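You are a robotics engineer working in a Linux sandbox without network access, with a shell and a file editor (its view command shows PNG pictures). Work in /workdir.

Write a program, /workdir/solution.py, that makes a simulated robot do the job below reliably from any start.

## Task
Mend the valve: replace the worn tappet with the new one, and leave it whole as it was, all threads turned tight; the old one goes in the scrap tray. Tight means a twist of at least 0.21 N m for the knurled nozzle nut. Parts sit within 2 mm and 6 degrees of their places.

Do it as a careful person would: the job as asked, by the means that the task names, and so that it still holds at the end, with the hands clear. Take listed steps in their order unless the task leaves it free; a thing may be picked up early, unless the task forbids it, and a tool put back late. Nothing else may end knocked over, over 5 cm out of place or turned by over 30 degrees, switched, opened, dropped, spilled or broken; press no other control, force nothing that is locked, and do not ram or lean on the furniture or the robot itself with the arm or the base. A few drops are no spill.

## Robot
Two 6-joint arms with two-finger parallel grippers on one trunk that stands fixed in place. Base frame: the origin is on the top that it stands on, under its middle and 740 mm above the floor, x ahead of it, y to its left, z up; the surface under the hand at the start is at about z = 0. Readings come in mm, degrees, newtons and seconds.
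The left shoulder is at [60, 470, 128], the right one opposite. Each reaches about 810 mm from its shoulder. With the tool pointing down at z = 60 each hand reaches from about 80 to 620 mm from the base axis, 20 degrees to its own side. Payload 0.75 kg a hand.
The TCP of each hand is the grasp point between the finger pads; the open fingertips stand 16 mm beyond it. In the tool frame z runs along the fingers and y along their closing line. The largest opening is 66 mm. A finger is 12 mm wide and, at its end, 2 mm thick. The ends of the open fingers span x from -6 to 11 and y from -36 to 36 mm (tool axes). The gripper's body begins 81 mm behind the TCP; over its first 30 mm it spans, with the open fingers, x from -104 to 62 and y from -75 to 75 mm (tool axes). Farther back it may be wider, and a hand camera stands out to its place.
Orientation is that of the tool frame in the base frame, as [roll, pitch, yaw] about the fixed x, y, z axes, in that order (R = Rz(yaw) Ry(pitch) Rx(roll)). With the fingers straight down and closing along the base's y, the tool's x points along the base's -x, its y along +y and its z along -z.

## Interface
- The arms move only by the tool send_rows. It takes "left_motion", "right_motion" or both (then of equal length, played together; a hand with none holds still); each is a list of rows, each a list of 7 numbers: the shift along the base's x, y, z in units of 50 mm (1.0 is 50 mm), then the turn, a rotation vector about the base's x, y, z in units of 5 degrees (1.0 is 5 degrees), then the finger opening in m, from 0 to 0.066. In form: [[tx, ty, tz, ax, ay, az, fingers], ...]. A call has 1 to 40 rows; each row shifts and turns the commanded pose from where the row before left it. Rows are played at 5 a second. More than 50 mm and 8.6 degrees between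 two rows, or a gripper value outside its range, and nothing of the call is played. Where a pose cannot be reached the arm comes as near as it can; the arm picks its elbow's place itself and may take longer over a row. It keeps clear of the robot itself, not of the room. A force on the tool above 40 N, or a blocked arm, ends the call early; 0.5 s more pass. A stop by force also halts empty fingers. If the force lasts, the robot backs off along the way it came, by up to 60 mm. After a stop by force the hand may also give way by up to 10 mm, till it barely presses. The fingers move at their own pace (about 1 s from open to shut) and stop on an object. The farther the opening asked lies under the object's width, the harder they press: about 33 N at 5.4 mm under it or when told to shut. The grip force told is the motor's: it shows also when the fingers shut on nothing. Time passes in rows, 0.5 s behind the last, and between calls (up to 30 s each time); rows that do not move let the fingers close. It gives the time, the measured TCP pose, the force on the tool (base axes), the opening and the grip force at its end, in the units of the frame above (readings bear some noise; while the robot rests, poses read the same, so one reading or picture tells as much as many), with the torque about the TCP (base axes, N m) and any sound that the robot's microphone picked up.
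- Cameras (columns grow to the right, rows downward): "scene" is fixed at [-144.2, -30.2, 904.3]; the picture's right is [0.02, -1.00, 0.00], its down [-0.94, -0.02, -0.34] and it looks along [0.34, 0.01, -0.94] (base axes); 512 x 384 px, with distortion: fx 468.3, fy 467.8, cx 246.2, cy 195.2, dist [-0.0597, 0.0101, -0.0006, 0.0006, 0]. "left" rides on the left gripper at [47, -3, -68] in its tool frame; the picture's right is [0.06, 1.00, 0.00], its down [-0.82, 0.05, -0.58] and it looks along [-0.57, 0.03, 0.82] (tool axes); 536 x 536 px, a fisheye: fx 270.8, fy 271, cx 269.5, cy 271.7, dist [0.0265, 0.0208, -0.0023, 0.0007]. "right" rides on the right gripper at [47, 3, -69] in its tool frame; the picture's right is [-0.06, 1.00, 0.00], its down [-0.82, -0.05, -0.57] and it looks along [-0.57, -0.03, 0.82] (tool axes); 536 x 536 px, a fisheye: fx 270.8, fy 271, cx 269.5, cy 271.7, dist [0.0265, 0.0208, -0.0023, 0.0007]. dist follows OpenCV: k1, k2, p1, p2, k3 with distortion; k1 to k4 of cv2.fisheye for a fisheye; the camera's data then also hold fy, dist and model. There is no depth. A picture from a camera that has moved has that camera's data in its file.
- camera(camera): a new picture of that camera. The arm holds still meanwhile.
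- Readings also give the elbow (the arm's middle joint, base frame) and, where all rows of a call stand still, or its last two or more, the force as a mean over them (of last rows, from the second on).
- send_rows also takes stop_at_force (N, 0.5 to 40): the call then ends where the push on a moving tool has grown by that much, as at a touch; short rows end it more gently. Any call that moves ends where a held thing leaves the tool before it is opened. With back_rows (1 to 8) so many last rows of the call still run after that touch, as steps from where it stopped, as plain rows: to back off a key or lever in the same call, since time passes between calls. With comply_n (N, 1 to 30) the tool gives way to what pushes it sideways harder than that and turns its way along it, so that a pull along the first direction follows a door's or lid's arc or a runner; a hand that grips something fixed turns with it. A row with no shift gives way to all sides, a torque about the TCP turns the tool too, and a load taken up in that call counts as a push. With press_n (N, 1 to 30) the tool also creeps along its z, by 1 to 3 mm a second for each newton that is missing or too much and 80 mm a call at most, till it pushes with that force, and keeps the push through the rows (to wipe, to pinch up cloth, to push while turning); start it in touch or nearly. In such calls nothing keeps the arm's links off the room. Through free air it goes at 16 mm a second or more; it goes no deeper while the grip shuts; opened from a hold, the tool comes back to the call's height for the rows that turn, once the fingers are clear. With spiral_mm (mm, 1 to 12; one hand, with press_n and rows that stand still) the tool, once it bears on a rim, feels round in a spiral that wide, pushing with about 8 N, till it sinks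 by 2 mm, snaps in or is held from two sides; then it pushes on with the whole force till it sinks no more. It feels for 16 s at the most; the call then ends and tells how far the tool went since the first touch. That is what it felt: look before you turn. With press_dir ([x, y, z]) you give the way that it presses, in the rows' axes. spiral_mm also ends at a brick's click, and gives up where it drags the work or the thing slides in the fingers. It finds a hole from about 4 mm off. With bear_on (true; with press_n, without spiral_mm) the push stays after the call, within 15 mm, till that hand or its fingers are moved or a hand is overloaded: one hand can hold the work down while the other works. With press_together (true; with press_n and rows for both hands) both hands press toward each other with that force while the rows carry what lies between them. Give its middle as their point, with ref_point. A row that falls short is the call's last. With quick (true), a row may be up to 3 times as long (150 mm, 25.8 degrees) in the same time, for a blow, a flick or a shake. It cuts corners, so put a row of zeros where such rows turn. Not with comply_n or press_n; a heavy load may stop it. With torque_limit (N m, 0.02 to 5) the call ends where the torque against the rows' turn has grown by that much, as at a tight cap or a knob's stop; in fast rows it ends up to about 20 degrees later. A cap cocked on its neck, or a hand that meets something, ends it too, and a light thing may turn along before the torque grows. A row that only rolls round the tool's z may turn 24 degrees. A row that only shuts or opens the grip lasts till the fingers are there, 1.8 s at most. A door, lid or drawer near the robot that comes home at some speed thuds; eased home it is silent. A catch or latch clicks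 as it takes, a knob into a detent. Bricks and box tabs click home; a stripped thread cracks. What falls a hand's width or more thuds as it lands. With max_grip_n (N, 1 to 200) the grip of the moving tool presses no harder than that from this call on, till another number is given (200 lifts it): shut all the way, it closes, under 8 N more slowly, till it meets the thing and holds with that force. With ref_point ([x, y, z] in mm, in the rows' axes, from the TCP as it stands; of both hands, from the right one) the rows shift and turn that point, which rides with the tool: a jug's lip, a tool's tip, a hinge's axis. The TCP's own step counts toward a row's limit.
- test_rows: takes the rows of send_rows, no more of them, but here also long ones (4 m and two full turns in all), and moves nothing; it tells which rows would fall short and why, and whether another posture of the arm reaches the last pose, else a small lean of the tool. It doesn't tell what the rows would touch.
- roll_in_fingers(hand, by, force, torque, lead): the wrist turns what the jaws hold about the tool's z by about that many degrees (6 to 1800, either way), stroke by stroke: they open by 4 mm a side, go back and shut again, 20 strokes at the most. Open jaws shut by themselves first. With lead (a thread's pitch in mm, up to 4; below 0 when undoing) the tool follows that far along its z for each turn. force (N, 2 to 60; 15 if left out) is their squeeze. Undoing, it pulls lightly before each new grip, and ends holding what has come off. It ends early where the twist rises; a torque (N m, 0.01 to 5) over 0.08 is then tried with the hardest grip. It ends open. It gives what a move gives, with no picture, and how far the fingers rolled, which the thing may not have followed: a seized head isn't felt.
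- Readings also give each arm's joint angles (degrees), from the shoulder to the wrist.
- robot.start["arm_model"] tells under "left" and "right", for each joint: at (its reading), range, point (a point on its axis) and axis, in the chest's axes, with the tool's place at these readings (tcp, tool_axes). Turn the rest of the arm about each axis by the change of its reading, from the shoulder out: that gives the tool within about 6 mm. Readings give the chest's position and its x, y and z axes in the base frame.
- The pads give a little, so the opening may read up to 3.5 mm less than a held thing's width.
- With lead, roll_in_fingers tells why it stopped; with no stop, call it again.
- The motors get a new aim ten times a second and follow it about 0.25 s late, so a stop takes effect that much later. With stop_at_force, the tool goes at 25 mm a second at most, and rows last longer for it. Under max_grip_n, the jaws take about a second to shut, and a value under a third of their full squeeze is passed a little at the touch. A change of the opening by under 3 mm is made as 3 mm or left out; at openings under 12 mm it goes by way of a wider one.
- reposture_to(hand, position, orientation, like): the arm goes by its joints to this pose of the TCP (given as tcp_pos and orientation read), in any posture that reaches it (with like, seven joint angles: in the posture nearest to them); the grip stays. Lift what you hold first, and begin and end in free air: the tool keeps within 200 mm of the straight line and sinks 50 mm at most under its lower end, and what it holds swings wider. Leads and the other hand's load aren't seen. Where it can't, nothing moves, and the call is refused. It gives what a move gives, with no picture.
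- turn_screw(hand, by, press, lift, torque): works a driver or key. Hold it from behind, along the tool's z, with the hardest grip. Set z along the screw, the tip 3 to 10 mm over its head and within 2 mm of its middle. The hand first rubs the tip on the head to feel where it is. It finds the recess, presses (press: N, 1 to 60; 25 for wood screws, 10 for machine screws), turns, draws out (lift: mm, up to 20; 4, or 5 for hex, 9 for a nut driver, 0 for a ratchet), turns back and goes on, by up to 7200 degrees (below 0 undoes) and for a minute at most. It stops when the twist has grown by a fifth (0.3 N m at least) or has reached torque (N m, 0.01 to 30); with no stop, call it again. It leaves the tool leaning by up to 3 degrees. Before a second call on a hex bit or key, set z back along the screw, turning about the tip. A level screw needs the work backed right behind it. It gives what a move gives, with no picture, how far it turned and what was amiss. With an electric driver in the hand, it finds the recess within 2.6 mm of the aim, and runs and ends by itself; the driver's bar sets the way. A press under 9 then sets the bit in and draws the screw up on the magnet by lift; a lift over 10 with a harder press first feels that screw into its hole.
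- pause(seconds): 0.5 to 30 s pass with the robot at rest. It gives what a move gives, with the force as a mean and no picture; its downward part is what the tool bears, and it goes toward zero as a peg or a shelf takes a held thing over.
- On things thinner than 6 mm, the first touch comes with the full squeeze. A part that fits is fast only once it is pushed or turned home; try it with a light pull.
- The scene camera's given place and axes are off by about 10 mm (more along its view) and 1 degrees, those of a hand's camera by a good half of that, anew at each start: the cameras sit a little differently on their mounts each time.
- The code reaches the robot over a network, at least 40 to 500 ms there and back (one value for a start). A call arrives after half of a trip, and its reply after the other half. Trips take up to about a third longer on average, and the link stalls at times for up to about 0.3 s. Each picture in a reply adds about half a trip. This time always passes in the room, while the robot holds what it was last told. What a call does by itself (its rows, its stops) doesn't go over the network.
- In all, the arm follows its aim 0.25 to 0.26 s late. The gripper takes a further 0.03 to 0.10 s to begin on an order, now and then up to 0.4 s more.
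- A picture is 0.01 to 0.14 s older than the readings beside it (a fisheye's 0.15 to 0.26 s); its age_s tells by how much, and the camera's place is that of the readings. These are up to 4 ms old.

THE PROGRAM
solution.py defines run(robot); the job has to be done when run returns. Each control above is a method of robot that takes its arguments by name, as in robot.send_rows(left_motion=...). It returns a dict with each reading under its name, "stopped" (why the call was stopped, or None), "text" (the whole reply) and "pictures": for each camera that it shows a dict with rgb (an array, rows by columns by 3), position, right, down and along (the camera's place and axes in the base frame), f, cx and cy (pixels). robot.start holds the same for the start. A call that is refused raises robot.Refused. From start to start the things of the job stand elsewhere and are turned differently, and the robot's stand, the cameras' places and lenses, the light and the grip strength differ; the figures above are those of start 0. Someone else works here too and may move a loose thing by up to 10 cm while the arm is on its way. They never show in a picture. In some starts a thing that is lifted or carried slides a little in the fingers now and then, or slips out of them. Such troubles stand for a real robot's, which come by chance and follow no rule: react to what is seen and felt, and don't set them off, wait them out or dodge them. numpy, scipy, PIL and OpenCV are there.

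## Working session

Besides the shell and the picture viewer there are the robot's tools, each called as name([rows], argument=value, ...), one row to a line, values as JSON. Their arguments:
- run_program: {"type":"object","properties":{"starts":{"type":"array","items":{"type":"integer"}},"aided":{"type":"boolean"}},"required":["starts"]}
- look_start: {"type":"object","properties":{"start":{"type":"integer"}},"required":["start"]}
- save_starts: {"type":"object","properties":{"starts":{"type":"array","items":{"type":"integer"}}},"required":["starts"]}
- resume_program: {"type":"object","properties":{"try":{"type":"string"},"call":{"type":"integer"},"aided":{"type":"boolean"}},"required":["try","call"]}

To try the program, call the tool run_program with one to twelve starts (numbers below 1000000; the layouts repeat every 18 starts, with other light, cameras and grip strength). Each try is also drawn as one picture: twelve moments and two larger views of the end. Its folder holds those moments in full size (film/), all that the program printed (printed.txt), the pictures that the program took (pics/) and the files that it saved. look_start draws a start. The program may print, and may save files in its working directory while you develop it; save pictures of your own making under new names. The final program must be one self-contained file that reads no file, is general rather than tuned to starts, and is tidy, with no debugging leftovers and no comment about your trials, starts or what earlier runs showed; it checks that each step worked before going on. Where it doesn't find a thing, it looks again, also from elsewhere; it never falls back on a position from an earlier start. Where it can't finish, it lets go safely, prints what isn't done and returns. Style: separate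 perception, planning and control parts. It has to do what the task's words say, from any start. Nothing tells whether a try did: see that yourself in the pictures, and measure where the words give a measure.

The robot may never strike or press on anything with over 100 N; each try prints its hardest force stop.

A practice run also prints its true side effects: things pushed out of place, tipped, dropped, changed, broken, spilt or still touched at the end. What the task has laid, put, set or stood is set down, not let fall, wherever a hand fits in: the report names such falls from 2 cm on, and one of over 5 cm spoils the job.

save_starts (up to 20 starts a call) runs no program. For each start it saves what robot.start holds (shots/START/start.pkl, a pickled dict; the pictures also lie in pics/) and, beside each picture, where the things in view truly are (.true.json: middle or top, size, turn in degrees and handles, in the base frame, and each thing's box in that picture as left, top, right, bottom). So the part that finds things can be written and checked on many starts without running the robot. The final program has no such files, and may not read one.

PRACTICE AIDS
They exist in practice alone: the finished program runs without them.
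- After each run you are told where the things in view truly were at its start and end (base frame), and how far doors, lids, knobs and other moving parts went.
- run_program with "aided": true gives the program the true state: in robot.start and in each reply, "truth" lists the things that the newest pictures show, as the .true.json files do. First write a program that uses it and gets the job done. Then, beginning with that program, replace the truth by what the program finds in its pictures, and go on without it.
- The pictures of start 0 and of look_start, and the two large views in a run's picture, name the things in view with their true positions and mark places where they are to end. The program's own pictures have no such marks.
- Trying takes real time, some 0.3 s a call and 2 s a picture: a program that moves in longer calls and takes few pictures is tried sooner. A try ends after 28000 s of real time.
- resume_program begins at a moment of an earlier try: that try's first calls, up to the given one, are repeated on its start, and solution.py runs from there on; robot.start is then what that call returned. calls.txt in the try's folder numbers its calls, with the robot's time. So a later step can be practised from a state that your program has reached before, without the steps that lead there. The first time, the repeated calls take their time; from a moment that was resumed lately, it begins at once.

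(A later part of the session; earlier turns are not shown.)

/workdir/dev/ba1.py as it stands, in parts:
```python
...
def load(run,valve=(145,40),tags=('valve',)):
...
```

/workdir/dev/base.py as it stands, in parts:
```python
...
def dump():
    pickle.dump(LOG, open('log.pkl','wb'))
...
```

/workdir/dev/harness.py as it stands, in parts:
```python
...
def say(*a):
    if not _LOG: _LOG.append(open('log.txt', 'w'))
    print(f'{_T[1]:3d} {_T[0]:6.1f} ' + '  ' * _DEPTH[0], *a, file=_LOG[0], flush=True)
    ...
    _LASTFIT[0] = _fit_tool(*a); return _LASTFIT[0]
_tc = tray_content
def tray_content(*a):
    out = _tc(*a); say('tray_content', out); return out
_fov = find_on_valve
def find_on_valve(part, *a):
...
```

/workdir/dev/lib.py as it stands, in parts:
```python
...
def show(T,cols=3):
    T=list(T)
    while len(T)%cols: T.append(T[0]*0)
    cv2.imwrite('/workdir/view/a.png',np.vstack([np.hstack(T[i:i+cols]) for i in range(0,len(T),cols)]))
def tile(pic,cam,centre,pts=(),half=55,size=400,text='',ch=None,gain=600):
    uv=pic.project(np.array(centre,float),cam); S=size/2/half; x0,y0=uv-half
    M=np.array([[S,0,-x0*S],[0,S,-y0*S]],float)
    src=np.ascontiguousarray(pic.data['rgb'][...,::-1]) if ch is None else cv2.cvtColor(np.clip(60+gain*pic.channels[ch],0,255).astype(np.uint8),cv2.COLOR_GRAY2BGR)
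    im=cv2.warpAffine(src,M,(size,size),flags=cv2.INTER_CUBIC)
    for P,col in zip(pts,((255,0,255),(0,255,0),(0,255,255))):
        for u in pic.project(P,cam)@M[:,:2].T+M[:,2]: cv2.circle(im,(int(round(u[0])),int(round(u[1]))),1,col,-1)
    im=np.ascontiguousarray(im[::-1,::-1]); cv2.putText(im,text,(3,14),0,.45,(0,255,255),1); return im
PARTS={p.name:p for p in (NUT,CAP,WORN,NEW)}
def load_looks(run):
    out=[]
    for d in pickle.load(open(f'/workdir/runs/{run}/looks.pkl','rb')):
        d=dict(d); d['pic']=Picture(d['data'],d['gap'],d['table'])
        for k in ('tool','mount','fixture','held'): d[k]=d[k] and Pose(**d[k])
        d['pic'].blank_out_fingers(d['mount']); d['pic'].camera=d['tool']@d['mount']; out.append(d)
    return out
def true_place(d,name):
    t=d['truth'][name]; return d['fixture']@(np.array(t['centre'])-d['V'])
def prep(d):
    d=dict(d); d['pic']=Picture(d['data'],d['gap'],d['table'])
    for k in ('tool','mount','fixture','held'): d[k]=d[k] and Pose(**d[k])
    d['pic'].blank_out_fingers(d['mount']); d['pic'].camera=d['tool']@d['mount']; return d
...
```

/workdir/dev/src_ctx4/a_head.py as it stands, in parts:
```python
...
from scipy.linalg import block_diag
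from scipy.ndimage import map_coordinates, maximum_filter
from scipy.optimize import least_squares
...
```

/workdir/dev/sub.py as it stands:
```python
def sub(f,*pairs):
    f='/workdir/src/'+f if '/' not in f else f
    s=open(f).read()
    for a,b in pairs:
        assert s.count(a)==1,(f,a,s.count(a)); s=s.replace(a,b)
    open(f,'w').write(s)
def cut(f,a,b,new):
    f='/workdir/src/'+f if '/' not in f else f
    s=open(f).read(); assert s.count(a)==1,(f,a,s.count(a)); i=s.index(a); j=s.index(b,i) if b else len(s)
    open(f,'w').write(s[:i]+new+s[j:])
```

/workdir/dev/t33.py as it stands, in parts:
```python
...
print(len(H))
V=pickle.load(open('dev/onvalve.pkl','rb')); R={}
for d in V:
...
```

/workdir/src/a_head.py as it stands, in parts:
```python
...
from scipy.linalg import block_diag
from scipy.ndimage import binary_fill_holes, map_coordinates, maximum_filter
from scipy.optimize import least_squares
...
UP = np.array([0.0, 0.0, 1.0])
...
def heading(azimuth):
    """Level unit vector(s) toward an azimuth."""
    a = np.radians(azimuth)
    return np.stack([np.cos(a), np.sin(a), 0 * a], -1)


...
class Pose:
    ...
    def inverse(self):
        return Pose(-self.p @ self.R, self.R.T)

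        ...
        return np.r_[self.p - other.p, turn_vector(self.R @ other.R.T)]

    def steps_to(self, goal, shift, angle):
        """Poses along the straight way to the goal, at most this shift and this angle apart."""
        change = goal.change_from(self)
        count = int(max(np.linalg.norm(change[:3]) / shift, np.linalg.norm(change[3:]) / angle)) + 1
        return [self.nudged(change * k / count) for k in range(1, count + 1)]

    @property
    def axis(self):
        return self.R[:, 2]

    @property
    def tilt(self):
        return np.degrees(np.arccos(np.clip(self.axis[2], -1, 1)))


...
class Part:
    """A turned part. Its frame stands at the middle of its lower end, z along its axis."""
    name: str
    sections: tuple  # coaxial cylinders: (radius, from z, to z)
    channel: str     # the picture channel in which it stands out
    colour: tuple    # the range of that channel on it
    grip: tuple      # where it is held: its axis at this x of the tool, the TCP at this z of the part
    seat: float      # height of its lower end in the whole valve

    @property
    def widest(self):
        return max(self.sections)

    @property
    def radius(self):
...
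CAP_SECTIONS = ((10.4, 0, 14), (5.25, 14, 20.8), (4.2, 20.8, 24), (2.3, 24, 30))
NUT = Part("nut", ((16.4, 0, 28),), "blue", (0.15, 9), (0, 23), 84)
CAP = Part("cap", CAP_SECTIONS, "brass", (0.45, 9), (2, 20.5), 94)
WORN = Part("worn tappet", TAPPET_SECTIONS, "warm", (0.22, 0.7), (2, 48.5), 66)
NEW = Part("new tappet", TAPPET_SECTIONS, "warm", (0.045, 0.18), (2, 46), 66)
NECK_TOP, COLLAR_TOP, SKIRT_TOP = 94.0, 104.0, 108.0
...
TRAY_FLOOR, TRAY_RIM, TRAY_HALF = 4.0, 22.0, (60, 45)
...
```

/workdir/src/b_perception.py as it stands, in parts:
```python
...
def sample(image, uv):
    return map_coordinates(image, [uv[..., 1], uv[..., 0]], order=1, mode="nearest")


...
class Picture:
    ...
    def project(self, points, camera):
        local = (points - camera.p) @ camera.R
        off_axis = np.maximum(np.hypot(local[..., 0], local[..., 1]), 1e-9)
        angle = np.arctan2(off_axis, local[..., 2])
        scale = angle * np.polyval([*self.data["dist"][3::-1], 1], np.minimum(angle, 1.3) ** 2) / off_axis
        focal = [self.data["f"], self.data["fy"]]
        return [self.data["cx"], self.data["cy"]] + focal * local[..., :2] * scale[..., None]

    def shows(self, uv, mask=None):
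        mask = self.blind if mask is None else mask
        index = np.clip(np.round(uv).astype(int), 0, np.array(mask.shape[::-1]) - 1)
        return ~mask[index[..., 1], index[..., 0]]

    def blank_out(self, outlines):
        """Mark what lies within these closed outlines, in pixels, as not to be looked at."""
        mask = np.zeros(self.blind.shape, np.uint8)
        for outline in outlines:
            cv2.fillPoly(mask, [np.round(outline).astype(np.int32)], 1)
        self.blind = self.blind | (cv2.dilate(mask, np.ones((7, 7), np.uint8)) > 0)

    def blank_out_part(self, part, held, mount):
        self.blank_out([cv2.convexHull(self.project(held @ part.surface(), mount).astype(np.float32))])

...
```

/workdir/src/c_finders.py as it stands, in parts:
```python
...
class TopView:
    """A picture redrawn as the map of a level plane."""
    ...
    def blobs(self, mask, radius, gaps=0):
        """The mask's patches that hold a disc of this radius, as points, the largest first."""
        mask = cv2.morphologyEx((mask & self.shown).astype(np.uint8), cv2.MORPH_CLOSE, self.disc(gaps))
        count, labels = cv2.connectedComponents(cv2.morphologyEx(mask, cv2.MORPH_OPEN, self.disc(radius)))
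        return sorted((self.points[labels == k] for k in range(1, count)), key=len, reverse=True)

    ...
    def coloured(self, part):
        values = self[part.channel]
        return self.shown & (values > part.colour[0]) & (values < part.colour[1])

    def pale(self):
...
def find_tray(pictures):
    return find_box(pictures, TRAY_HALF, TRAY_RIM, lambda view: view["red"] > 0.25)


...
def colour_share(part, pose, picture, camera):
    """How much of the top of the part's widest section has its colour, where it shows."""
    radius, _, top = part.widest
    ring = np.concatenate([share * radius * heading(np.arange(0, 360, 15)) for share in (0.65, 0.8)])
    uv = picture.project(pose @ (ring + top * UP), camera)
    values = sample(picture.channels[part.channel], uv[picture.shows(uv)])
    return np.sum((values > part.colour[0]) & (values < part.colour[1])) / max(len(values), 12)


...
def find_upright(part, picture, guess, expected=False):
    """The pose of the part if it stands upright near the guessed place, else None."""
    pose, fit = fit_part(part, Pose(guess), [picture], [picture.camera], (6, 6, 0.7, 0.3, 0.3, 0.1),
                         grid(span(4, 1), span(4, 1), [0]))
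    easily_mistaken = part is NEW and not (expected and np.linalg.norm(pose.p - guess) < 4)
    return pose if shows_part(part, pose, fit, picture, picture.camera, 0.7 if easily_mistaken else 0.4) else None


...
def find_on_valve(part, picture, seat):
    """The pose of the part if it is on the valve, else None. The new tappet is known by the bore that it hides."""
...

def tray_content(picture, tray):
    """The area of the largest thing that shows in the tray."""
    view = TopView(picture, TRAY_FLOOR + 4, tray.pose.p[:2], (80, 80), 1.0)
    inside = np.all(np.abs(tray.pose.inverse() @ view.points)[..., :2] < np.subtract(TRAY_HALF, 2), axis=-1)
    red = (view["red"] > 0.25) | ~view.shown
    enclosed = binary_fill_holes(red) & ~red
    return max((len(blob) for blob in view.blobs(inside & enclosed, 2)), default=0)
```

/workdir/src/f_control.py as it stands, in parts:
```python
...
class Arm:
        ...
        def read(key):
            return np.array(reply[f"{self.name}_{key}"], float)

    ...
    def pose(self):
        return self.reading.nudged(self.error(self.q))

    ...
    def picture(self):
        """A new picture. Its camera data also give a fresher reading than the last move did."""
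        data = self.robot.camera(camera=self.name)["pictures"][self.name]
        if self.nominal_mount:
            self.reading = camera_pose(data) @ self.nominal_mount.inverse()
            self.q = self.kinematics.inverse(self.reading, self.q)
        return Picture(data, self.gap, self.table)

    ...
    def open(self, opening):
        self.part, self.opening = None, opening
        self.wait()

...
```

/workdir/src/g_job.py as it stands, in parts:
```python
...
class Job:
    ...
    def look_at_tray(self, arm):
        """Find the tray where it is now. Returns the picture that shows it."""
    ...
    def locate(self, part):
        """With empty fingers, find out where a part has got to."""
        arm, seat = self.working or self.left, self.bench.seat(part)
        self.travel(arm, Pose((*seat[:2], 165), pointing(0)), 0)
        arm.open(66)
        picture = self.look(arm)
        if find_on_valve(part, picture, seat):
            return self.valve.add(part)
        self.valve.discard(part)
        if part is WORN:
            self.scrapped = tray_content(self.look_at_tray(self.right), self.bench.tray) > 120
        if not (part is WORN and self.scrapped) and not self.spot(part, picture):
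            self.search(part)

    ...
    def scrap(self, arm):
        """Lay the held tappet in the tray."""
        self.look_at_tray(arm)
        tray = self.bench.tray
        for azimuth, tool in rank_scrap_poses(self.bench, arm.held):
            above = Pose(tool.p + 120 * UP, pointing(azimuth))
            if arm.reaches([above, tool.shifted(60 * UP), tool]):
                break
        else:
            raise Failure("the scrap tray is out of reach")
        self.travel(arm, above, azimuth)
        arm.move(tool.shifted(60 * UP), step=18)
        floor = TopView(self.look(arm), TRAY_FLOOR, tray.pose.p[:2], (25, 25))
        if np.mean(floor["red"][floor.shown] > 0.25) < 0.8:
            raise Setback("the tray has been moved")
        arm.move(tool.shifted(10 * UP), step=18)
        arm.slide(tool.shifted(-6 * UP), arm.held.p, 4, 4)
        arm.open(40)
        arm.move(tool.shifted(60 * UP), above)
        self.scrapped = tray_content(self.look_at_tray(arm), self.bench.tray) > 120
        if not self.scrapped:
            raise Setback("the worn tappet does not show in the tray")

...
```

run_program(starts=[33,34,35,36,37,38,39,40,41,42,43,44], aided=true)

```text
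start 33: the program ran to its end; ended at 339 s after 176 calls; force stops 0; side effects: none; picture: runs/031_start33/film.png
truly, at the start (base frame, mm): new tappet middle [196.0, 209.0, 24.0], turned -74.0 degrees; brass nozzle cap middle [145.0, 40.0, 109.0], turned -90.0 degrees; knurled nozzle nut middle [145.0, 40.0, 98.0], turned -90.0 degrees; scrap tray top [135.0, -210.0, 4.0], turned -90.0 degrees; leaflet middle [372.0, 93.0, 133.0], turned -91.0 degrees; tappet block middle [135.0, 240.0, 17.0], turned -90.0 degrees; scrap tray middle [135.0, -210.0, 11.0], turned -90.0 degrees; seal kit carton middle [395.0, 500.0, 43.0], turned -94.0 degrees
truly, at the end (base frame, mm): new tappet middle [196.0, 209.0, 24.0], turned -74.0 degrees; brass nozzle cap middle [143.0, -75.0, 15.0], turned -135.0 degrees; knurled nozzle nut middle [56.0, 88.0, 14.0], turned 62.0 degrees; worn tappet middle [129.0, -213.0, 11.0], turned -64.0 degrees; scrap tray top [135.0, -210.0, 4.0], turned -90.0 degrees; tappet block middle [135.0, 240.0, 17.0], turned -90.0 degrees; scrap tray middle [135.0, -210.0, 11.0], turned -90.0 degrees; leaflet middle [372.0, 93.0, 133.0], turned -91.0 degrees; seal kit carton middle [395.0, 500.0, 43.0], turned -94.0 degrees
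Setback: the worn tappet does not show in the tray.
Stopped: no hand can get at the worn tappet. Not done: scrap worn tappet, insert new tappet, refit cap, refit nut

start 34: the program ran to its end; ended at 374 s after 191 calls; force stops 0; side effects: none; picture: runs/031_start34/film.png
truly, at the start (base frame, mm): new tappet middle [208.0, -26.0, 24.0], turned -168.0 degrees; brass nozzle cap middle [145.0, 40.0, 109.0], turned -90.0 degrees; knurled nozzle nut middle [145.0, 40.0, 98.0], turned -90.0 degrees; scrap tray top [135.0, -210.0, 4.0], turned -90.0 degrees; leaflet middle [347.0, -32.0, 133.0], turned -95.0 degrees; scrap tray middle [135.0, -210.0, 11.0], turned -90.0 degrees; tappet block middle [135.0, 240.0, 17.0], turned -90.0 degrees
truly, at the end (base frame, mm): new tappet middle [208.0, -26.0, 24.0], turned -168.0 degrees; brass nozzle cap middle [119.0, -73.0, 15.0], turned -150.0 degrees; knurled nozzle nut middle [43.0, 105.0, 14.0], turned -44.0 degrees; worn tappet middle [133.0, -206.0, 11.0], turned -59.0 degrees; scrap tray top [135.0, -210.0, 4.0], turned -90.0 degrees; tappet block middle [135.0, 240.0, 17.0], turned -90.0 degrees; scrap tray middle [135.0, -210.0, 11.0], turned -90.0 degrees; leaflet middle [347.0, -32.0, 133.0], turned -95.0 degrees; seal kit carton middle [395.0, 500.0, 43.0], turned -94.0 degrees
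Setback: the worn tappet does not show in the tray.
Stopped: no hand can get at the worn tappet. Not done: scrap worn tappet, insert new tappet, refit cap, refit nut

start 35: the program ran to its end; ended at 538 s after 384 calls; force stops 0; side effects: none; picture: runs/031_start35/film.png
truly, at the start (base frame, mm): new tappet middle [163.0, -117.0, 24.0], turned -141.0 degrees; brass nozzle cap middle [145.0, 40.0, 109.0], turned -90.0 degrees; knurled nozzle nut middle [145.0, 40.0, 98.0], turned -90.0 degrees; scrap tray top [135.0, -210.0, 4.0], turned -90.0 degrees; leaflet middle [350.0, 125.0, 133.0], turned -92.0 degrees; scrap tray middle [135.0, -210.0, 11.0], turned -90.0 degrees; tappet block middle [135.0, 240.0, 17.0], turned -90.0 degrees
truly, at the end (base frame, mm): brass nozzle cap middle [145.0, 41.0, 109.0], turned -90.0 degrees; knurled nozzle nut middle [145.0, 40.0, 98.0], turned -61.0 degrees; worn tappet middle [122.0, -174.0, 11.0], turned -107.0 degrees; scrap tray top [135.0, -210.0, 4.0], turned -90.0 degrees; tappet block middle [135.0, 240.0, 17.0], turned -90.0 degrees; scrap tray middle [135.0, -210.0, 11.0], turned -90.0 degrees; leaflet middle [350.0, 125.0, 133.0], turned -92.0 degrees; seal kit carton middle [395.0, 500.0, 43.0], turned -94.0 degrees
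Setback: the nut has shifted in the fingers.
The valve is mended.

start 36: the program ran to its end; ended at 257 s after 170 calls; force stops 0; side effects: none; picture: runs/031_start36/film.png
truly, at the start (base frame, mm): new tappet middle [193.0, 190.0, 24.0], turned 178.0 degrees; brass nozzle cap middle [145.0, 40.0, 109.0], turned -90.0 degrees; knurled nozzle nut middle [145.0, 40.0, 98.0], turned -90.0 degrees; scrap tray top [135.0, -210.0, 4.0], turned -90.0 degrees; leaflet middle [368.0, -22.0, 133.0], turned -87.0 degrees; tappet block middle [135.0, 240.0, 17.0], turned -90.0 degrees; scrap tray middle [135.0, -210.0, 11.0], turned -90.0 degrees; seal kit carton middle [395.0, 500.0, 43.0], turned -94.0 degrees
truly, at the end (base frame, mm): new tappet middle [193.0, 190.0, 24.0], turned 178.0 degrees; brass nozzle cap middle [139.0, -86.0, 15.0], turned -88.0 degrees; knurled nozzle nut middle [46.0, 104.0, 14.0], turned -108.0 degrees; worn tappet middle [130.0, -211.0, 11.0], turned -61.0 degrees; scrap tray top [135.0, -210.0, 4.0], turned -90.0 degrees; tappet block middle [135.0, 240.0, 17.0], turned -90.0 degrees; scrap tray middle [135.0, -210.0, 11.0], turned -90.0 degrees; seal kit carton middle [395.0, 500.0, 43.0], turned -94.0 degrees; leaflet middle [368.0, -22.0, 133.0], turned -87.0 degrees
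Setback: the worn tappet does not show in the tray.
Stopped: no hand can get at the worn tappet. Not done: scrap worn tappet, insert new tappet, refit cap, refit nut

start 37: the program ran to its end; ended at 1696 s after 836 calls; force stops 0; side effects: none; picture: runs/031_start37/film.png
truly, at the start (base frame, mm): new tappet middle [78.0, 139.0, 24.0], turned 78.0 degrees; brass nozzle cap middle [95.0, 40.0, 109.0], turned -90.0 degrees; knurled nozzle nut middle [95.0, 40.0, 98.0], turned -90.0 degrees; scrap tray top [85.0, -210.0, 4.0], turned -90.0 degrees; leaflet middle [302.0, 70.0, 133.0], turned -90.0 degrees; tappet block middle [85.0, 240.0, 17.0], turned -90.0 degrees; scrap tray middle [85.0, -210.0, 11.0], turned -90.0 degrees; seal kit carton middle [345.0, 500.0, 43.0], turned -94.0 degrees
truly, at the end (base frame, mm): new tappet middle [78.0, 139.0, 24.0], turned 78.0 degrees; brass nozzle cap middle [109.0, -75.0, 15.0], turned -22.0 degrees; knurled nozzle nut middle [156.0, 165.0, 14.0], turned 160.0 degrees; worn tappet middle [78.0, -214.0, 11.0], turned -61.0 degrees; scrap tray top [85.0, -210.0, 4.0], turned -90.0 degrees; tappet block middle [85.0, 240.0, 17.0], turned -90.0 degrees; scrap tray middle [85.0, -210.0, 11.0], turned -90.0 degrees; leaflet middle [302.0, 70.0, 133.0], turned -90.0 degrees; seal kit carton middle [345.0, 500.0, 43.0], turned -94.0 degrees
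Setback: the worn tappet does not show in the tray.
Setback: the worn tappet could not be picked up.
Setback: the worn tappet could not be picked up.
Setback: the worn tappet could not be picked up.
Setback: the worn tappet could not be picked up.
Setback: the worn tappet could not be picked up.
Setback: the worn tappet could not be picked up.
Stopped: the worn tappet gave too much trouble. Not done: scrap worn tappet, insert new tappet, refit cap, refit nut

start 38: the program ran to its end; ended at 416 s after 236 calls; force stops 0; side effects: none; picture: runs/031_start38/film.png
truly, at the start (base frame, mm): new tappet middle [174.0, -71.0, 24.0], turned 136.0 degrees; brass nozzle cap middle [145.0, 40.0, 109.0], turned -90.0 degrees; knurled nozzle nut middle [145.0, 40.0, 98.0], turned -90.0 degrees; scrap tray top [135.0, -210.0, 4.0], turned -90.0 degrees; leaflet middle [358.0, 95.0, 133.0], turned -85.0 degrees; scrap tray middle [135.0, -210.0, 11.0], turned -90.0 degrees; tappet block middle [135.0, 240.0, 17.0], turned -90.0 degrees
truly, at the end (base frame, mm): new tappet middle [174.0, -71.0, 24.0], turned 136.0 degrees; brass nozzle cap middle [67.0, -73.0, 15.0], turned -89.0 degrees; knurled nozzle nut middle [51.0, 86.0, 14.0], turned 63.0 degrees; worn tappet middle [119.0, -205.0, 11.0], turned -53.0 degrees; scrap tray top [135.0, -210.0, 4.0], turned -90.0 degrees; tappet block middle [135.0, 240.0, 17.0], turned -90.0 degrees; scrap tray middle [135.0, -210.0, 11.0], turned -90.0 degrees; leaflet middle [358.0, 95.0, 133.0], turned -85.0 degrees; seal kit carton middle [395.0, 500.0, 43.0], turned -94.0 degrees
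Setback: the worn tappet does not show in the tray.
Stopped: no hand can get at the worn tappet. Not done: scrap worn tappet, insert new tappet, refit cap, refit nut

start 39: the program ran to its end; ended at 290 s after 185 calls; force stops 0; side effects: none; picture: runs/031_start39/film.png
truly, at the start (base frame, mm): new tappet middle [191.0, 129.0, 24.0], turned 151.0 degrees; brass nozzle cap middle [145.0, 40.0, 109.0], turned -90.0 degrees; knurled nozzle nut middle [145.0, 40.0, 98.0], turned -90.0 degrees; scrap tray top [135.0, -210.0, 4.0], turned -90.0 degrees; leaflet middle [366.0, -30.0, 133.0], turned -90.0 degrees; tappet block middle [135.0, 240.0, 17.0], turned -90.0 degrees; scrap tray middle [135.0, -210.0, 11.0], turned -90.0 degrees; seal kit carton middle [395.0, 500.0, 43.0], turned -94.0 degrees
truly, at the end (base frame, mm): new tappet middle [191.0, 129.0, 24.0], turned 151.0 degrees; brass nozzle cap middle [139.0, -86.0, 15.0], turned -87.0 degrees; knurled nozzle nut middle [54.0, 94.0, 14.0], turned 60.0 degrees; worn tappet middle [140.0, -213.0, 11.0], turned -65.0 degrees; scrap tray top [135.0, -210.0, 4.0], turned -90.0 degrees; tappet block middle [135.0, 240.0, 17.0], turned -90.0 degrees; scrap tray middle [135.0, -210.0, 11.0], turned -90.0 degrees; seal kit carton middle [395.0, 500.0, 43.0], turned -94.0 degrees; leaflet middle [366.0, -30.0, 133.0], turned -90.0 degrees
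Setback: the worn tappet does not show in the tray.
Stopped: no hand can get at the worn tappet. Not done: scrap worn tappet, insert new tappet, refit cap, refit nut

start 40: the program ran to its end; ended at 1472 s after 810 calls; force stops 0; side effects: none; picture: runs/031_start40/film.png
truly, at the start (base frame, mm): new tappet middle [22.0, 172.0, 24.0], turned 94.0 degrees; brass nozzle cap middle [145.0, 40.0, 109.0], turned -90.0 degrees; knurled nozzle nut middle [145.0, 40.0, 98.0], turned -90.0 degrees; scrap tray top [135.0, -210.0, 4.0], turned -90.0 degrees; leaflet middle [322.0, 5.0, 133.0], turned -92.0 degrees; tappet block middle [135.0, 240.0, 17.0], turned -90.0 degrees; scrap tray middle [135.0, -210.0, 11.0], turned -90.0 degrees; seal kit carton middle [395.0, 500.0, 43.0], turned -94.0 degrees
truly, at the end (base frame, mm): new tappet middle [22.0, 172.0, 24.0], turned 94.0 degrees; brass nozzle cap middle [148.0, -88.0, 15.0], turned -44.0 degrees; knurled nozzle nut middle [182.0, 154.0, 14.0], turned 167.0 degrees; worn tappet middle [131.0, -213.0, 11.0], turned -63.0 degrees; scrap tray top [135.0, -210.0, 4.0], turned -90.0 degrees; tappet block middle [135.0, 240.0, 17.0], turned -90.0 degrees; scrap tray middle [135.0, -210.0, 11.0], turned -90.0 degrees; seal kit carton middle [395.0, 500.0, 43.0], turned -94.0 degrees; leaflet middle [322.0, 5.0, 133.0], turned -92.0 degrees
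Setback: the worn tappet does not show in the tray.
Setback: the worn tappet could not be picked up.
Setback: the worn tappet could not be picked up.
Setback: the worn tappet could not be picked up.
Setback: the worn tappet could not be picked up.
Setback: the worn tappet could not be picked up.
Setback: the worn tappet could not be picked up.
Stopped: the worn tappet gave too much trouble. Not done: scrap worn tappet, insert new tappet, refit cap, refit nut

start 41: the program ran to its end; ended at 1900 s after 897 calls; force stops 0; side effects: none; picture: runs/031_start41/film.png
truly, at the start (base frame, mm): new tappet middle [128.0, 156.0, 24.0], turned 8.0 degrees; brass nozzle cap middle [145.0, 40.0, 109.0], turned -90.0 degrees; knurled nozzle nut middle [145.0, 40.0, 98.0], turned -90.0 degrees; scrap tray top [135.0, -210.0, 4.0], turned -90.0 degrees; leaflet middle [349.0, -9.0, 133.0], turned -96.0 degrees; tappet block middle [135.0, 240.0, 17.0], turned -90.0 degrees; scrap tray middle [135.0, -210.0, 11.0], turned -90.0 degrees; seal kit carton middle [395.0, 500.0, 43.0], turned -94.0 degrees
truly, at the end (base frame, mm): new tappet middle [128.0, 156.0, 24.0], turned 8.0 degrees; brass nozzle cap middle [105.0, -73.0, 15.0], turned -161.0 degrees; knurled nozzle nut middle [41.0, 104.0, 14.0], turned 152.0 degrees; worn tappet middle [132.0, -212.0, 11.0], turned -65.0 degrees; scrap tray top [135.0, -210.0, 4.0], turned -90.0 degrees; tappet block middle [135.0, 240.0, 17.0], turned -90.0 degrees; scrap tray middle [135.0, -210.0, 11.0], turned -90.0 degrees; seal kit carton middle [395.0, 500.0, 43.0], turned -94.0 degrees; leaflet middle [349.0, -9.0, 133.0], turned -96.0 degrees
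Setback: the worn tappet does not show in the tray.
Setback: the worn tappet could not be picked up.
Setback: the worn tappet could not be picked up.
Setback: the worn tappet could not be picked up.
Setback: the worn tappet could not be picked up.
Setback: the worn tappet could not be picked up.
Setback: the worn tappet could not be picked up.
Stopped: the worn tappet gave too much trouble. Not done: scrap worn tappet, insert new tappet, refit cap, refit nut

start 42: the program ran to its end; ended at 2240 s after 1054 calls; force stops 0; side effects: none; picture: runs/031_start42/film.png
truly, at the start (base frame, mm): new tappet middle [37.0, -91.0, 24.0], turned -66.0 degrees; brass nozzle cap middle [95.0, 40.0, 109.0], turned -90.0 degrees; knurled nozzle nut middle [95.0, 40.0, 98.0], turned -90.0 degrees; scrap tray top [85.0, -210.0, 4.0], turned -90.0 degrees; leaflet middle [290.0, 13.0, 133.0], turned -89.0 degrees; tappet block middle [85.0, 240.0, 17.0], turned -90.0 degrees; scrap tray middle [85.0, -210.0, 11.0], turned -90.0 degrees
truly, at the end (base frame, mm): new tappet middle [37.0, -91.0, 24.0], turned -66.0 degrees; brass nozzle cap middle [134.0, -81.0, 15.0], turned -14.0 degrees; knurled nozzle nut middle [132.0, 148.0, 14.0], turned 152.0 degrees; worn tappet middle [78.0, -211.0, 11.0], turned -62.0 degrees; scrap tray top [85.0, -210.0, 4.0], turned -90.0 degrees; tappet block middle [85.0, 240.0, 17.0], turned -90.0 degrees; scrap tray middle [85.0, -210.0, 11.0], turned -90.0 degrees; seal kit carton middle [345.0, 500.0, 43.0], turned -94.0 degrees; leaflet middle [290.0, 13.0, 133.0], turned -89.0 degrees
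Setback: the worn tappet does not show in the tray.
Setback: the worn tappet could not be picked up.
Setback: the worn tappet could not be picked up.
Setback: the worn tappet could not be picked up.
Setback: the worn tappet could not be picked up.
Setback: the worn tappet could not be picked up.
Setback: the worn tappet could not be picked up.
Stopped: the worn tappet gave too much trouble. Not done: scrap worn tappet, insert new tappet, refit cap, refit nut

start 43: the program ran to its end; ended at 2210 s after 1020 calls; force stops 0; side effects: none; picture: runs/031_start43/film.png
truly, at the start (base frame, mm): new tappet middle [76.0, 243.0, 24.0], turned -32.0 degrees; brass nozzle cap middle [145.0, 40.0, 109.0], turned -90.0 degrees; knurled nozzle nut middle [145.0, 40.0, 98.0], turned -90.0 degrees; scrap tray top [135.0, -210.0, 4.0], turned -90.0 degrees; leaflet middle [313.0, -16.0, 133.0], turned -90.0 degrees; tappet block middle [135.0, 240.0, 17.0], turned -90.0 degrees; seal kit carton middle [395.0, 500.0, 43.0], turned -94.0 degrees; scrap tray middle [135.0, -210.0, 11.0], turned -90.0 degrees
truly, at the end (base frame, mm): new tappet middle [76.0, 243.0, 24.0], turned -32.0 degrees; brass nozzle cap middle [148.0, -75.0, 15.0], turned -148.0 degrees; knurled nozzle nut middle [41.0, 103.0, 14.0], turned 150.0 degrees; worn tappet middle [130.0, -208.0, 11.0], turned -61.0 degrees; scrap tray top [135.0, -210.0, 4.0], turned -90.0 degrees; tappet block middle [135.0, 240.0, 17.0], turned -90.0 degrees; scrap tray middle [135.0, -210.0, 11.0], turned -90.0 degrees; leaflet middle [313.0, -16.0, 133.0], turned -90.0 degrees; seal kit carton middle [395.0, 500.0, 43.0], turned -94.0 degrees
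Setback: the worn tappet does not show in the tray.
Setback: the worn tappet could not be picked up.
Setback: the worn tappet could not be picked up.
Setback: the worn tappet could not be picked up.
Setback: the worn tappet could not be picked up.
Setback: the worn tappet could not be picked up.
Setback: the worn tappet could not be picked up.
Stopped: the worn tappet gave too much trouble. Not done: scrap worn tappet, insert new tappet, refit cap, refit nut

start 44: the program ran to its end; ended at 2408 s after 1067 calls; force stops 0; side effects: none; picture: runs/031_start44/film.png
truly, at the start (base frame, mm): new tappet middle [161.0, 164.0, 24.0], turned 111.0 degrees; brass nozzle cap middle [145.0, 40.0, 109.0], turned -90.0 degrees; knurled nozzle nut middle [145.0, 40.0, 98.0], turned -90.0 degrees; scrap tray top [135.0, -210.0, 4.0], turned -90.0 degrees; leaflet middle [332.0, 75.0, 133.0], turned -97.0 degrees; scrap tray middle [135.0, -210.0, 11.0], turned -90.0 degrees; tappet block middle [135.0, 240.0, 17.0], turned -90.0 degrees; seal kit carton middle [395.0, 500.0, 43.0], turned -94.0 degrees
truly, at the end (base frame, mm): new tappet middle [161.0, 164.0, 24.0], turned 111.0 degrees; brass nozzle cap middle [146.0, -80.0, 15.0], turned -46.0 degrees; knurled nozzle nut middle [56.0, 86.0, 14.0], turned 61.0 degrees; worn tappet middle [130.0, -215.0, 11.0], turned -65.0 degrees; scrap tray top [135.0, -210.0, 4.0], turned -90.0 degrees; tappet block middle [135.0, 240.0, 17.0], turned -90.0 degrees; scrap tray middle [135.0, -210.0, 11.0], turned -90.0 degrees; leaflet middle [332.0, 75.0, 133.0], turned -97.0 degrees; seal kit carton middle [395.0, 500.0, 43.0], turned -94.0 degrees
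Setback: the worn tappet does not show in the tray.
Setback: the worn tappet could not be picked up.
Setback: the worn tappet could not be picked up.
Setback: the worn tappet could not be picked up.
Setback: the worn tappet could not be picked up.
Setback: the worn tappet could not be picked up.
Setback: the worn tappet could not be picked up.
Stopped: the worn tappet gave too much trouble. Not done: scrap worn tappet, insert new tappet, refit cap, refit nut
```

```bash
cd /workdir && cat > dev/t34.py <<'E'
exec(open('/workdir/dev/lib.py').read())
D=[]
for s in range(33,45):
    L=pickle.load(open(f'runs/031_start{s}/looks.pkl','rb'))
    S=[d for d in L if d['hand']=='right' and d['tool']['p'][1]<-170 and 205<d['tool']['p'][2]<235][:2]
    for d in S: d['run']=s
    D+=S
pickle.dump(D,open('dev/tray.pkl','wb')); T=[]
for d in D[1:9:2]:
    d=prep(d); c=true_place(d,'worn tappet')
    T+=[tile(d['pic'],d['pic'].camera,c,[],85,300,str(d['run']),ch,g) for ch,g in ((None,0),('red',250),('warm',250),('brass',400))]
show(T,4)
E
python3 dev/t34.py; grep "spot worn" runs/031_start3[3479]/log.txt runs/031_start4[0-4]/log.txt | grep True | awk -F: '!s[$1]++' | cut -c1-150
```

```text
runs/031_start33/log.txt:174  330.9        spot worn tappet True [356. -30.   0.] (array([ 129., -213.,   11.]), 83)
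runs/031_start34/log.txt:185  356.7        spot worn tappet True [  96.8 -155.2    0. ] (array([ 133., -206.,   11.]), 83)
runs/031_start37/log.txt:169  259.0        spot worn tappet True [113.9 -59.8   0. ] (array([  78., -214.,   11.]), 83)
runs/031_start39/log.txt:168  253.2        spot worn tappet True [140.5 -70.5   0. ] (array([ 140., -213.,   11.]), 83)
runs/031_start40/log.txt:191  281.9        spot worn tappet True [142.8 -57.3   0. ] (array([ 131., -213.,   11.]), 83)
runs/031_start41/log.txt:175  273.0        spot worn tappet True [110.4 -59.2   0. ] (array([ 132., -212.,   11.]), 83)
runs/031_start42/log.txt:184  282.7        spot worn tappet True [142.1 -95.2   0. ] (array([  78., -211.,   11.]), 83)
runs/031_start43/log.txt:173  285.0        spot worn tappet True [141.2 -46.    0. ] (array([ 130., -208.,   11.]), 83)
runs/031_start44/log.txt:177  285.6        spot worn tappet True [152.7 -94.2   0. ] (array([ 130., -215.,   11.]), 83)
```

View /workdir/view/a.png

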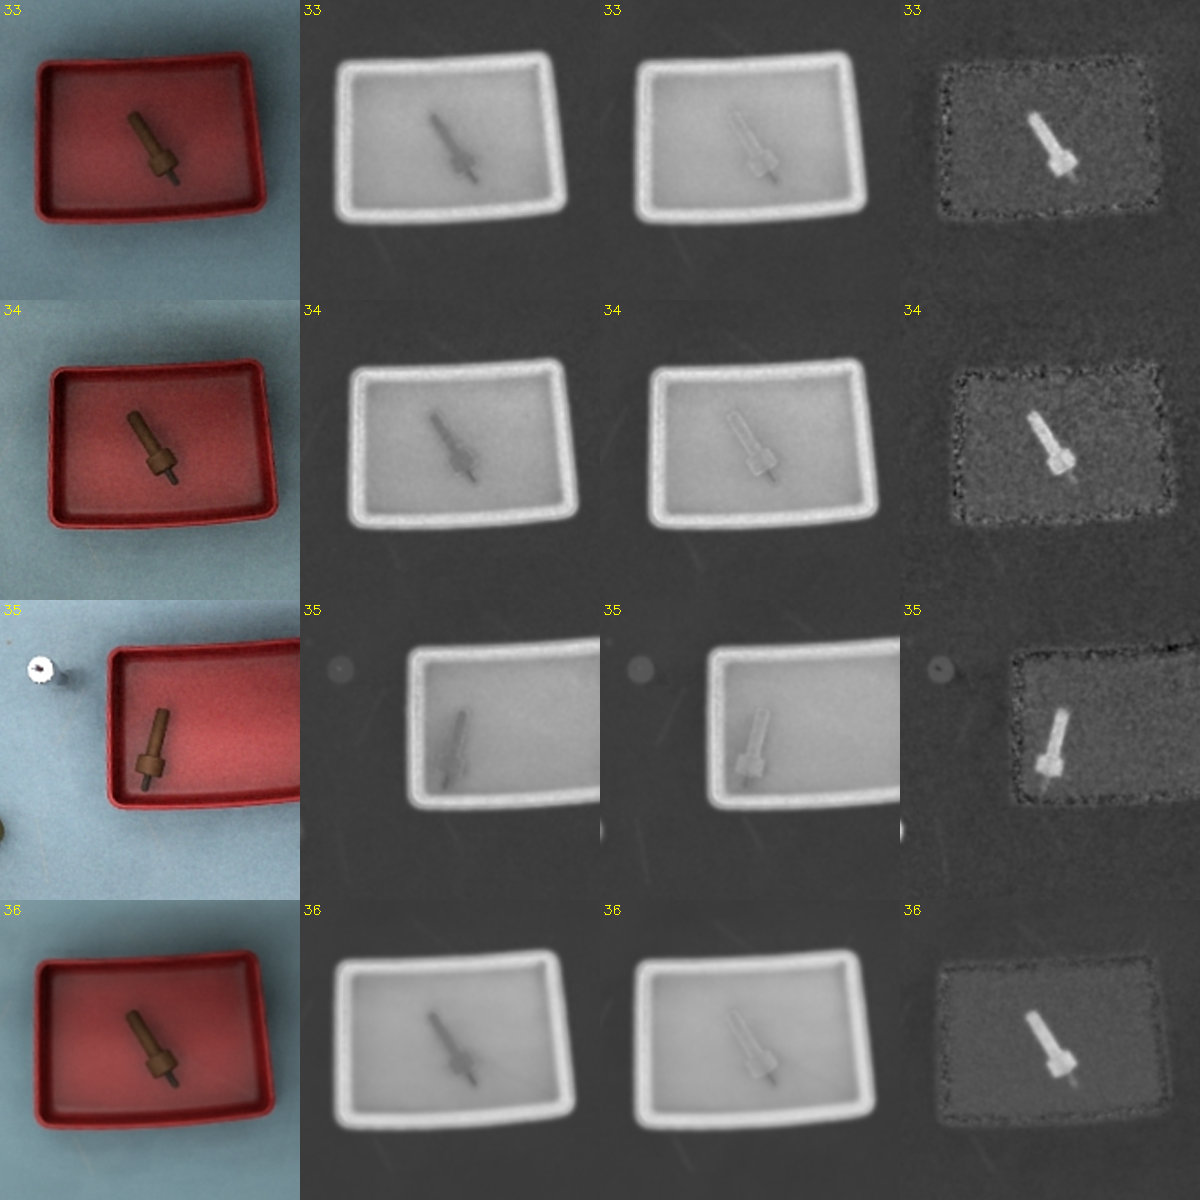

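```bash
cd /workdir && cat > dev/t35.py <<'E'
exec(open('/workdir/dev/lib.py').read())
import os
R={}
for run in sorted(os.listdir('runs')):
    if run[:3] not in ('030','031'): continue
    L=pickle.load(open(f'runs/{run}/looks.pkl','rb'))[:26]
    for d in L[::2]:
        if d['V'] is None: continue
        d=prep(d); pic=d['pic']
        if d['part']: pic.blank_out_part(PARTS[d['part']],d['held'],d['mount'])
        for n,part in PARTS.items():
            if n==d['part'] or n not in d['truth'] or n not in d['loose']: continue
            c=true_place(d,n); t=d['truth'][n]
            if t['tilt']>3 or c[2]>30: continue
            P=find_upright(part,pic,c*[1,1,0],True)
            if not P or np.linalg.norm(P.p-c*[1,1,0])>6: continue
            r,_,top=part.widest; ring=np.concatenate([s*r*heading(np.arange(0,360,15)) for s in (.65,.8)]); uv=pic.project(P@(ring+top*UP),pic.camera); uv=uv[pic.shows(uv)]
            if len(uv)>30: R.setdefault(n,[]).append([np.median(sample(pic.channels[k],uv)) for k in ('warm','red','brass','blue','dark')])
for d in pickle.load(open('dev/onvalve.pkl','rb')):
    if d['top']=='worn tappet':
        d=prep(d); pic=d['pic']; ring=5.5*heading(np.arange(0,360,15)); uv=pic.project(d['fixture'].p+ring+104*UP,pic.camera)
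        R.setdefault('worn',[]).append([np.median(sample(pic.channels[k],uv)) for k in ('warm','red','brass','blue','dark')])
for i,d in enumerate(pickle.load(open('dev/tray.pkl','rb'))):
    d=prep(d); pic=d['pic']; tr=find_tray([pic]); v=TopView(pic,TRAY_FLOOR+4,tr.pose.p[:2],(80,80),1.); ins=np.all(np.abs(tr.pose.inverse()@v.points)[...,:2]<np.subtract(TRAY_HALF,2),-1)
    if d['part']: pic.blank_out_part(WORN,d['held'],d['mount']); v=TopView(pic,TRAY_FLOOR+4,tr.pose.p[:2],(80,80),1.)
    b=v.blobs(ins&(v['brass']>.22),2); print(d['part'] is None,[len(x) for x in b][:3],end=' ')
    R.setdefault('tray',[]).append([np.median(v[k][ins&v.shown]) for k in ('warm','red','brass','blue','dark')])
    if not d['part']: R.setdefault('lying',[]).append([np.median(sample(pic.channels[k],pic.project(b[0],pic.camera))) for k in ('warm','red','brass','blue','dark')])
print('\nwarm red brass blue dark')
for k,v in R.items(): print(k,len(v),np.min(v,0),np.median(v,0),np.max(v,0))
E
python3 dev/t35.py
```

```text
False [] True [330] False [] True [340] False [] True [312] False [] True [328] False [] True [291] False [] True [311] False [] True [261] False [] True [317] False [] True [336] False [] True [318] False [] True [333] False [] True [339] 
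warm red brass blue dark
new tappet 114 [ 0.07  0.05  0.01 -0.63 -2.23] [ 0.1   0.08  0.06 -0.27 -1.15] [ 0.15  0.12  0.09 -0.14 -0.66]
nut 109 [-0.44 -0.18 -0.56  0.28 -1.09] [-0.35 -0.11 -0.49  0.68 -0.83] [-0.29 -0.08 -0.43  0.79 -0.28]
cap 112 [ 0.32  0.09  0.46 -1.47 -1.78] [ 0.46  0.18  0.61 -0.81 -0.81] [ 0.55  0.22  0.77 -0.33 -0.25]
worn 19 [ 0.38  0.23  0.32 -0.39 -0.36] [ 0.39  0.24  0.34 -0.32 -0.29] [ 0.44  0.27  0.37 -0.24 -0.17]
tray 24 [ 0.4   0.38  0.04 -0.79 -0.68] [ 0.44  0.41  0.05 -0.73 -0.66] [ 0.46  0.44  0.07 -0.66 -0.61]
lying 12 [ 0.38  0.24  0.29 -0.48 -0.47] [ 0.41  0.26  0.32 -0.47 -0.45] [ 0.42  0.26  0.33 -0.41 -0.41]
```

```bash
cd /workdir && cat > /tmp/e.py <<'E'
exec(open('dev/sub.py').read())
sub('a_head.py',
('''    channel: str     # the picture channel in which it stands out
    colour: tuple    # the range of that channel on it
''','''    colour: tuple    # (picture channel, from, to); its edges show in the first of these channels
'''),
('''    @property
    def widest(self):''','''    @property
    def channel(self):
        return self.colour[0][0]

    @property
    def widest(self):'''),
('"blue", (0.15, 9), (0','(("blue", 0.15, 9),), (0'),
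('"brass", (0.45, 9), (2','(("brass", 0.43, 9),), (2'),
('"warm", (0.22, 0.7), (2','(("warm", 0.22, 0.7), ("brass", 0.2, 0.43), ("red", 0.18, 0.35)), (2'),
('"warm", (0.045, 0.18), (2','(("warm", 0.045, 0.18),), (2'))
sub('b_perception.py',('''    def blank_out(self''','''    def coloured(self, part, uv):
        """Which of these pixels have the part's colour."""
        values = [(low, sample(self.channels[channel], uv), high) for channel, low, high in part.colour]
        return np.all([(low < value) & (value < high) for low, value, high in values], axis=0)

    def blank_out(self'''))
sub('c_finders.py',('''        values = self[part.channel]
        return self.shown & (values > part.colour[0]) & (values < part.colour[1])
''','''        return self.shown & self.picture.coloured(part, self.uv)
'''),
('''    values = sample(picture.channels[part.channel], uv[picture.shows(uv)])
    return np.sum((values > part.colour[0]) & (values < part.colour[1])) / max(len(values), 12)
''','''    shown = uv[picture.shows(uv)]
    return picture.coloured(part, shown).sum() / max(len(shown), 12)
'''))
cut('c_finders.py','def tray_content(',None,'''def shows_in_tray(part, picture, tray):
    """Whether a patch of the part's colour shows within the tray."""
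    view = TopView(picture, TRAY_FLOOR + 4, tray.pose.p[:2], (80, 80), 1.0)
    inside = np.all(np.abs(tray.pose.inverse() @ view.points)[..., :2] < np.subtract(TRAY_HALF, 2), axis=-1)
    return sum(map(len, view.blobs(inside & view.coloured(part), 2, 1))) > 80
''')
sub('a_head.py',('import binary_fill_holes, map_coordinates','import map_coordinates'))
sub('g_job.py',('tray_content(self.look_at_tray(self.right), self.bench.tray) > 120','shows_in_tray(WORN, self.look_at_tray(self.right), self.bench.tray)'),
('tray_content(self.look_at_tray(arm), self.bench.tray) > 120','shows_in_tray(WORN, self.look_at_tray(arm), self.bench.tray)'))
sub('dev/harness.py',("""_tc = tray_content
def tray_content(*a):
    out = _tc(*a); say('tray_content', out); return out
""",""))
E
python3 /tmp/e.py; cat > dev/t36.py <<'E'
exec(open('/workdir/dev/lib.py').read())
for d in pickle.load(open('dev/tray.pkl','rb')):
    d=prep(d); pic=d['pic']
    if d['part']: pic.blank_out_part(WORN,d['held'],d['mount'])
    tr=find_tray([pic]); v=TopView(pic,8,tr.pose.p[:2],(80,80),1.); print(shows_in_tray(WORN,pic,tr),sum(map(len,v.blobs(v.coloured(WORN),2,1))),end=' ')
for d in pickle.load(open('dev/onvalve.pkl','rb')):
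    d=prep(d); r=[bool(find_on_valve(p,d['pic'],d['fixture'].p+p.seat*UP)) for p in (NUT,CAP,WORN)]
    if r!=[d['top']==p.name for p in (NUT,CAP,WORN)]: print(d['run'],d['i'],d['top'],r)
E
python3 dev/t36.py; sh dev/held.sh 031_start35 270 330 "step\|fit" | head -50
```

```text
False 0 True 350 False 0 True 361 False 0 True 341 False 0 True 342 False 0 True 314 False 0 True 329 False 0 True 290 False 0 True 351 False 0 True 351 False 0 True 337 False 0 True 350 False 0 True 362 270 look #39  61 0.75 l F[-0.3 -1.2 3.2] 48.0 az-75
270 spot nut True [42.7 106.9 0.] (array([43. 107. 14.]) 0)
271 move 1  l F[-0.3 -0.9 3.0] 48.0 az-74
271 settle 0  l F[-0.3 -0.9 3.0] 48.0 az-74
272 look #40  41 0.69 l F[-0.3 -0.9 3.0] 48.0 az-74
272 spot nut True [42.2 106.2 0.] (array([43. 107. 14.]) 0)
273 move 1  l F[-0.1 -1.5 3.3] 48.0 az-75
273 settle 0  l F[-0.1 -1.5 3.3] 48.0 az-75
274 grasp True l F[-0.3 -3.4 9.8] 31.7 az-75 [41.9 106.1 -0.] tilt 0.3 d[1.2 0.9 0.] tt 0 [-0.7 0.0 21.6]
275 move 1  l F[0.7 -0.1 -5.2] 31.7 az-75 [42.6 108.8 23.1] tilt 0.6 d[1.5 0.4 -0.1] tt 0
276 look #41  24 0.65 l F[0.7 -0.1 -5.2] 31.7 az-75 [43.3 108.8 23.7] tilt 0.3 d[0.8 0.2 -0.7] tt 0
276 put_on left 80
277 move 1  l F[0.0 -2.0 3.0] 31.0 az80 [145.3 39.7 141.4] tilt 0.4 d[-0.3 -0.6 -0.4] tt 0
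278 look #42  70 0.84 l F[0.0 -2.0 3.0] 31.0 az80 [144.6 39.0 141.4] tilt 0.2 d[0.4 0.1 -0.4] tt 0
280 settle 2  l F[1.0 -0.4 3.0] 31.0 az80 [144.7 40.6 128.8] tilt 0.1 d[-0.7 -0.6 -0.8] tt 0
284 slide -0.2 4  l F[-0.3 1.1 1.6] 31.0 az81 [144.7 40.4 111.8] tilt 0.4 d[-0.7 -0.3 -0.8] tt 0
285 look #43  67 0.85 l F[-0.3 1.1 1.6] 31.0 az81 [144.0 40.4 111.6] tilt 0.5 d[-0.0 -0.3 -0.6] tt 0
291 settle 6  l F[1.2 -8.7 1.4] 31.0 az81 [145.2 40.9 112.4] tilt 0.1 d[-0.2 0.1 -0.4] tt 1
295 slide 0.3 4  l F[1.3 -4.5 1.3] 31.0 az81 [144.9 41.5 103.3] tilt 0.9 d[0.1 -0.3 -1.3] tt 1
300 slide 3.0 5  l F[-1.9 5.8 7.4] 31.0 az81 [145.3 40.1 90.8] tilt 0.3 d[-0.4 -0.1 -0.8] tt 0
300 run_down left 90.3
301 roll -165 l F[-0.8 3.6 7.4] 31.0 az-84 [144.8 39.4 89.7] tilt 1.2 d[0.1 0.4 -0.7] tt 0
303 roll 164 l F[0.4 -3.1 0.8] 42.9 az80
306 settle 3  l F[1.2 -6.7 -0.5] 42.9 az80
307 grasp True l F[1.5 -4.8 0.0] 31.7 az80 [145.7 39.9 89.6] tilt 0.1 d[-0.7 0.1 -0.6] tt 0 [0.4 0.0 24.]
308 roll -165 l F[2.0 -6.4 2.6] 31.7 az-85 [144.4 39.1 89.] tilt 2.4 d[0.5 0.3 -0.9] tt 0
310 roll 165 l F[0.7 -3.4 0.8] 42.6 az79
311 settle 1  l F[0.6 -2.4 0.4] 42.6 az80
312 grasp True l F[1.2 -4.2 -0.1] 31.4 az80 [145.5 39.9 88.9] tilt 0.3 d[-0.6 0.1 -0.9] tt 0 [-0.6 0.0 22.7]
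313 roll -165 l F[1.5 -6.7 8.2] 31.0 az-85 [144.1 39.2 88.1] tilt 2.9 d[0.8 0.1 -0.1] tt 0
315 roll 165 l F[0.9 -0.7 0.9] 42.9 az79
319 settle 4  l F[-0.5 -2.0 -1.3] 42.9 az79
320 grasp True l F[1.0 -2.9 0.5] 31.7 az79 [145.8 39.8 88.2] tilt 0.1 d[-0.8 0.2 -0.2] tt 0 [-0.1 0.0 22.4]
321 roll -165 l F[0.6 -0.9 0.2] 31.7 az-86 [144.3 39.1 87.7] tilt 3.5 d[0.6 0.1 -0.7] tt 0
323 roll 166 l F[0.1 -4.7 0.4] 42.6 az80
323 settle 0  l F[0.1 -4.7 0.4] 42.6 az80
324 grasp True l F[2.1 -7.4 0.4] 31.4 az80 [145.6 39.9 87.6] tilt 0.1 d[-0.6 0.1 -0.6] tt 0 [-0.0 0.0 22.]
325 roll -165 l F[1.4 -4.4 0.6] 31.0 az-85 [144.4 38.6 87.3] tilt 3.6 d[0.6 0.5 -1.3] tt 0
327 roll 165 l F[0.6 -4.8 0.0] 42.9 az79
327 settle 0  l F[0.6 -4.8 0.0] 42.9 az79
328 grasp True l F[-0.5 0.8 -0.2] 31.7 az80 [145.6 39.9 86.9] tilt 0.1 d[-0.6 0.1 -0.9] tt 0 [0.1 0.0 22.9]
329 roll -165 l F[0.8 -4.1 0.3] 31.7 az-85 [144.5 39.0 86.5] tilt 3.6 d[0.4 0.2 -0.5] tt 0
```

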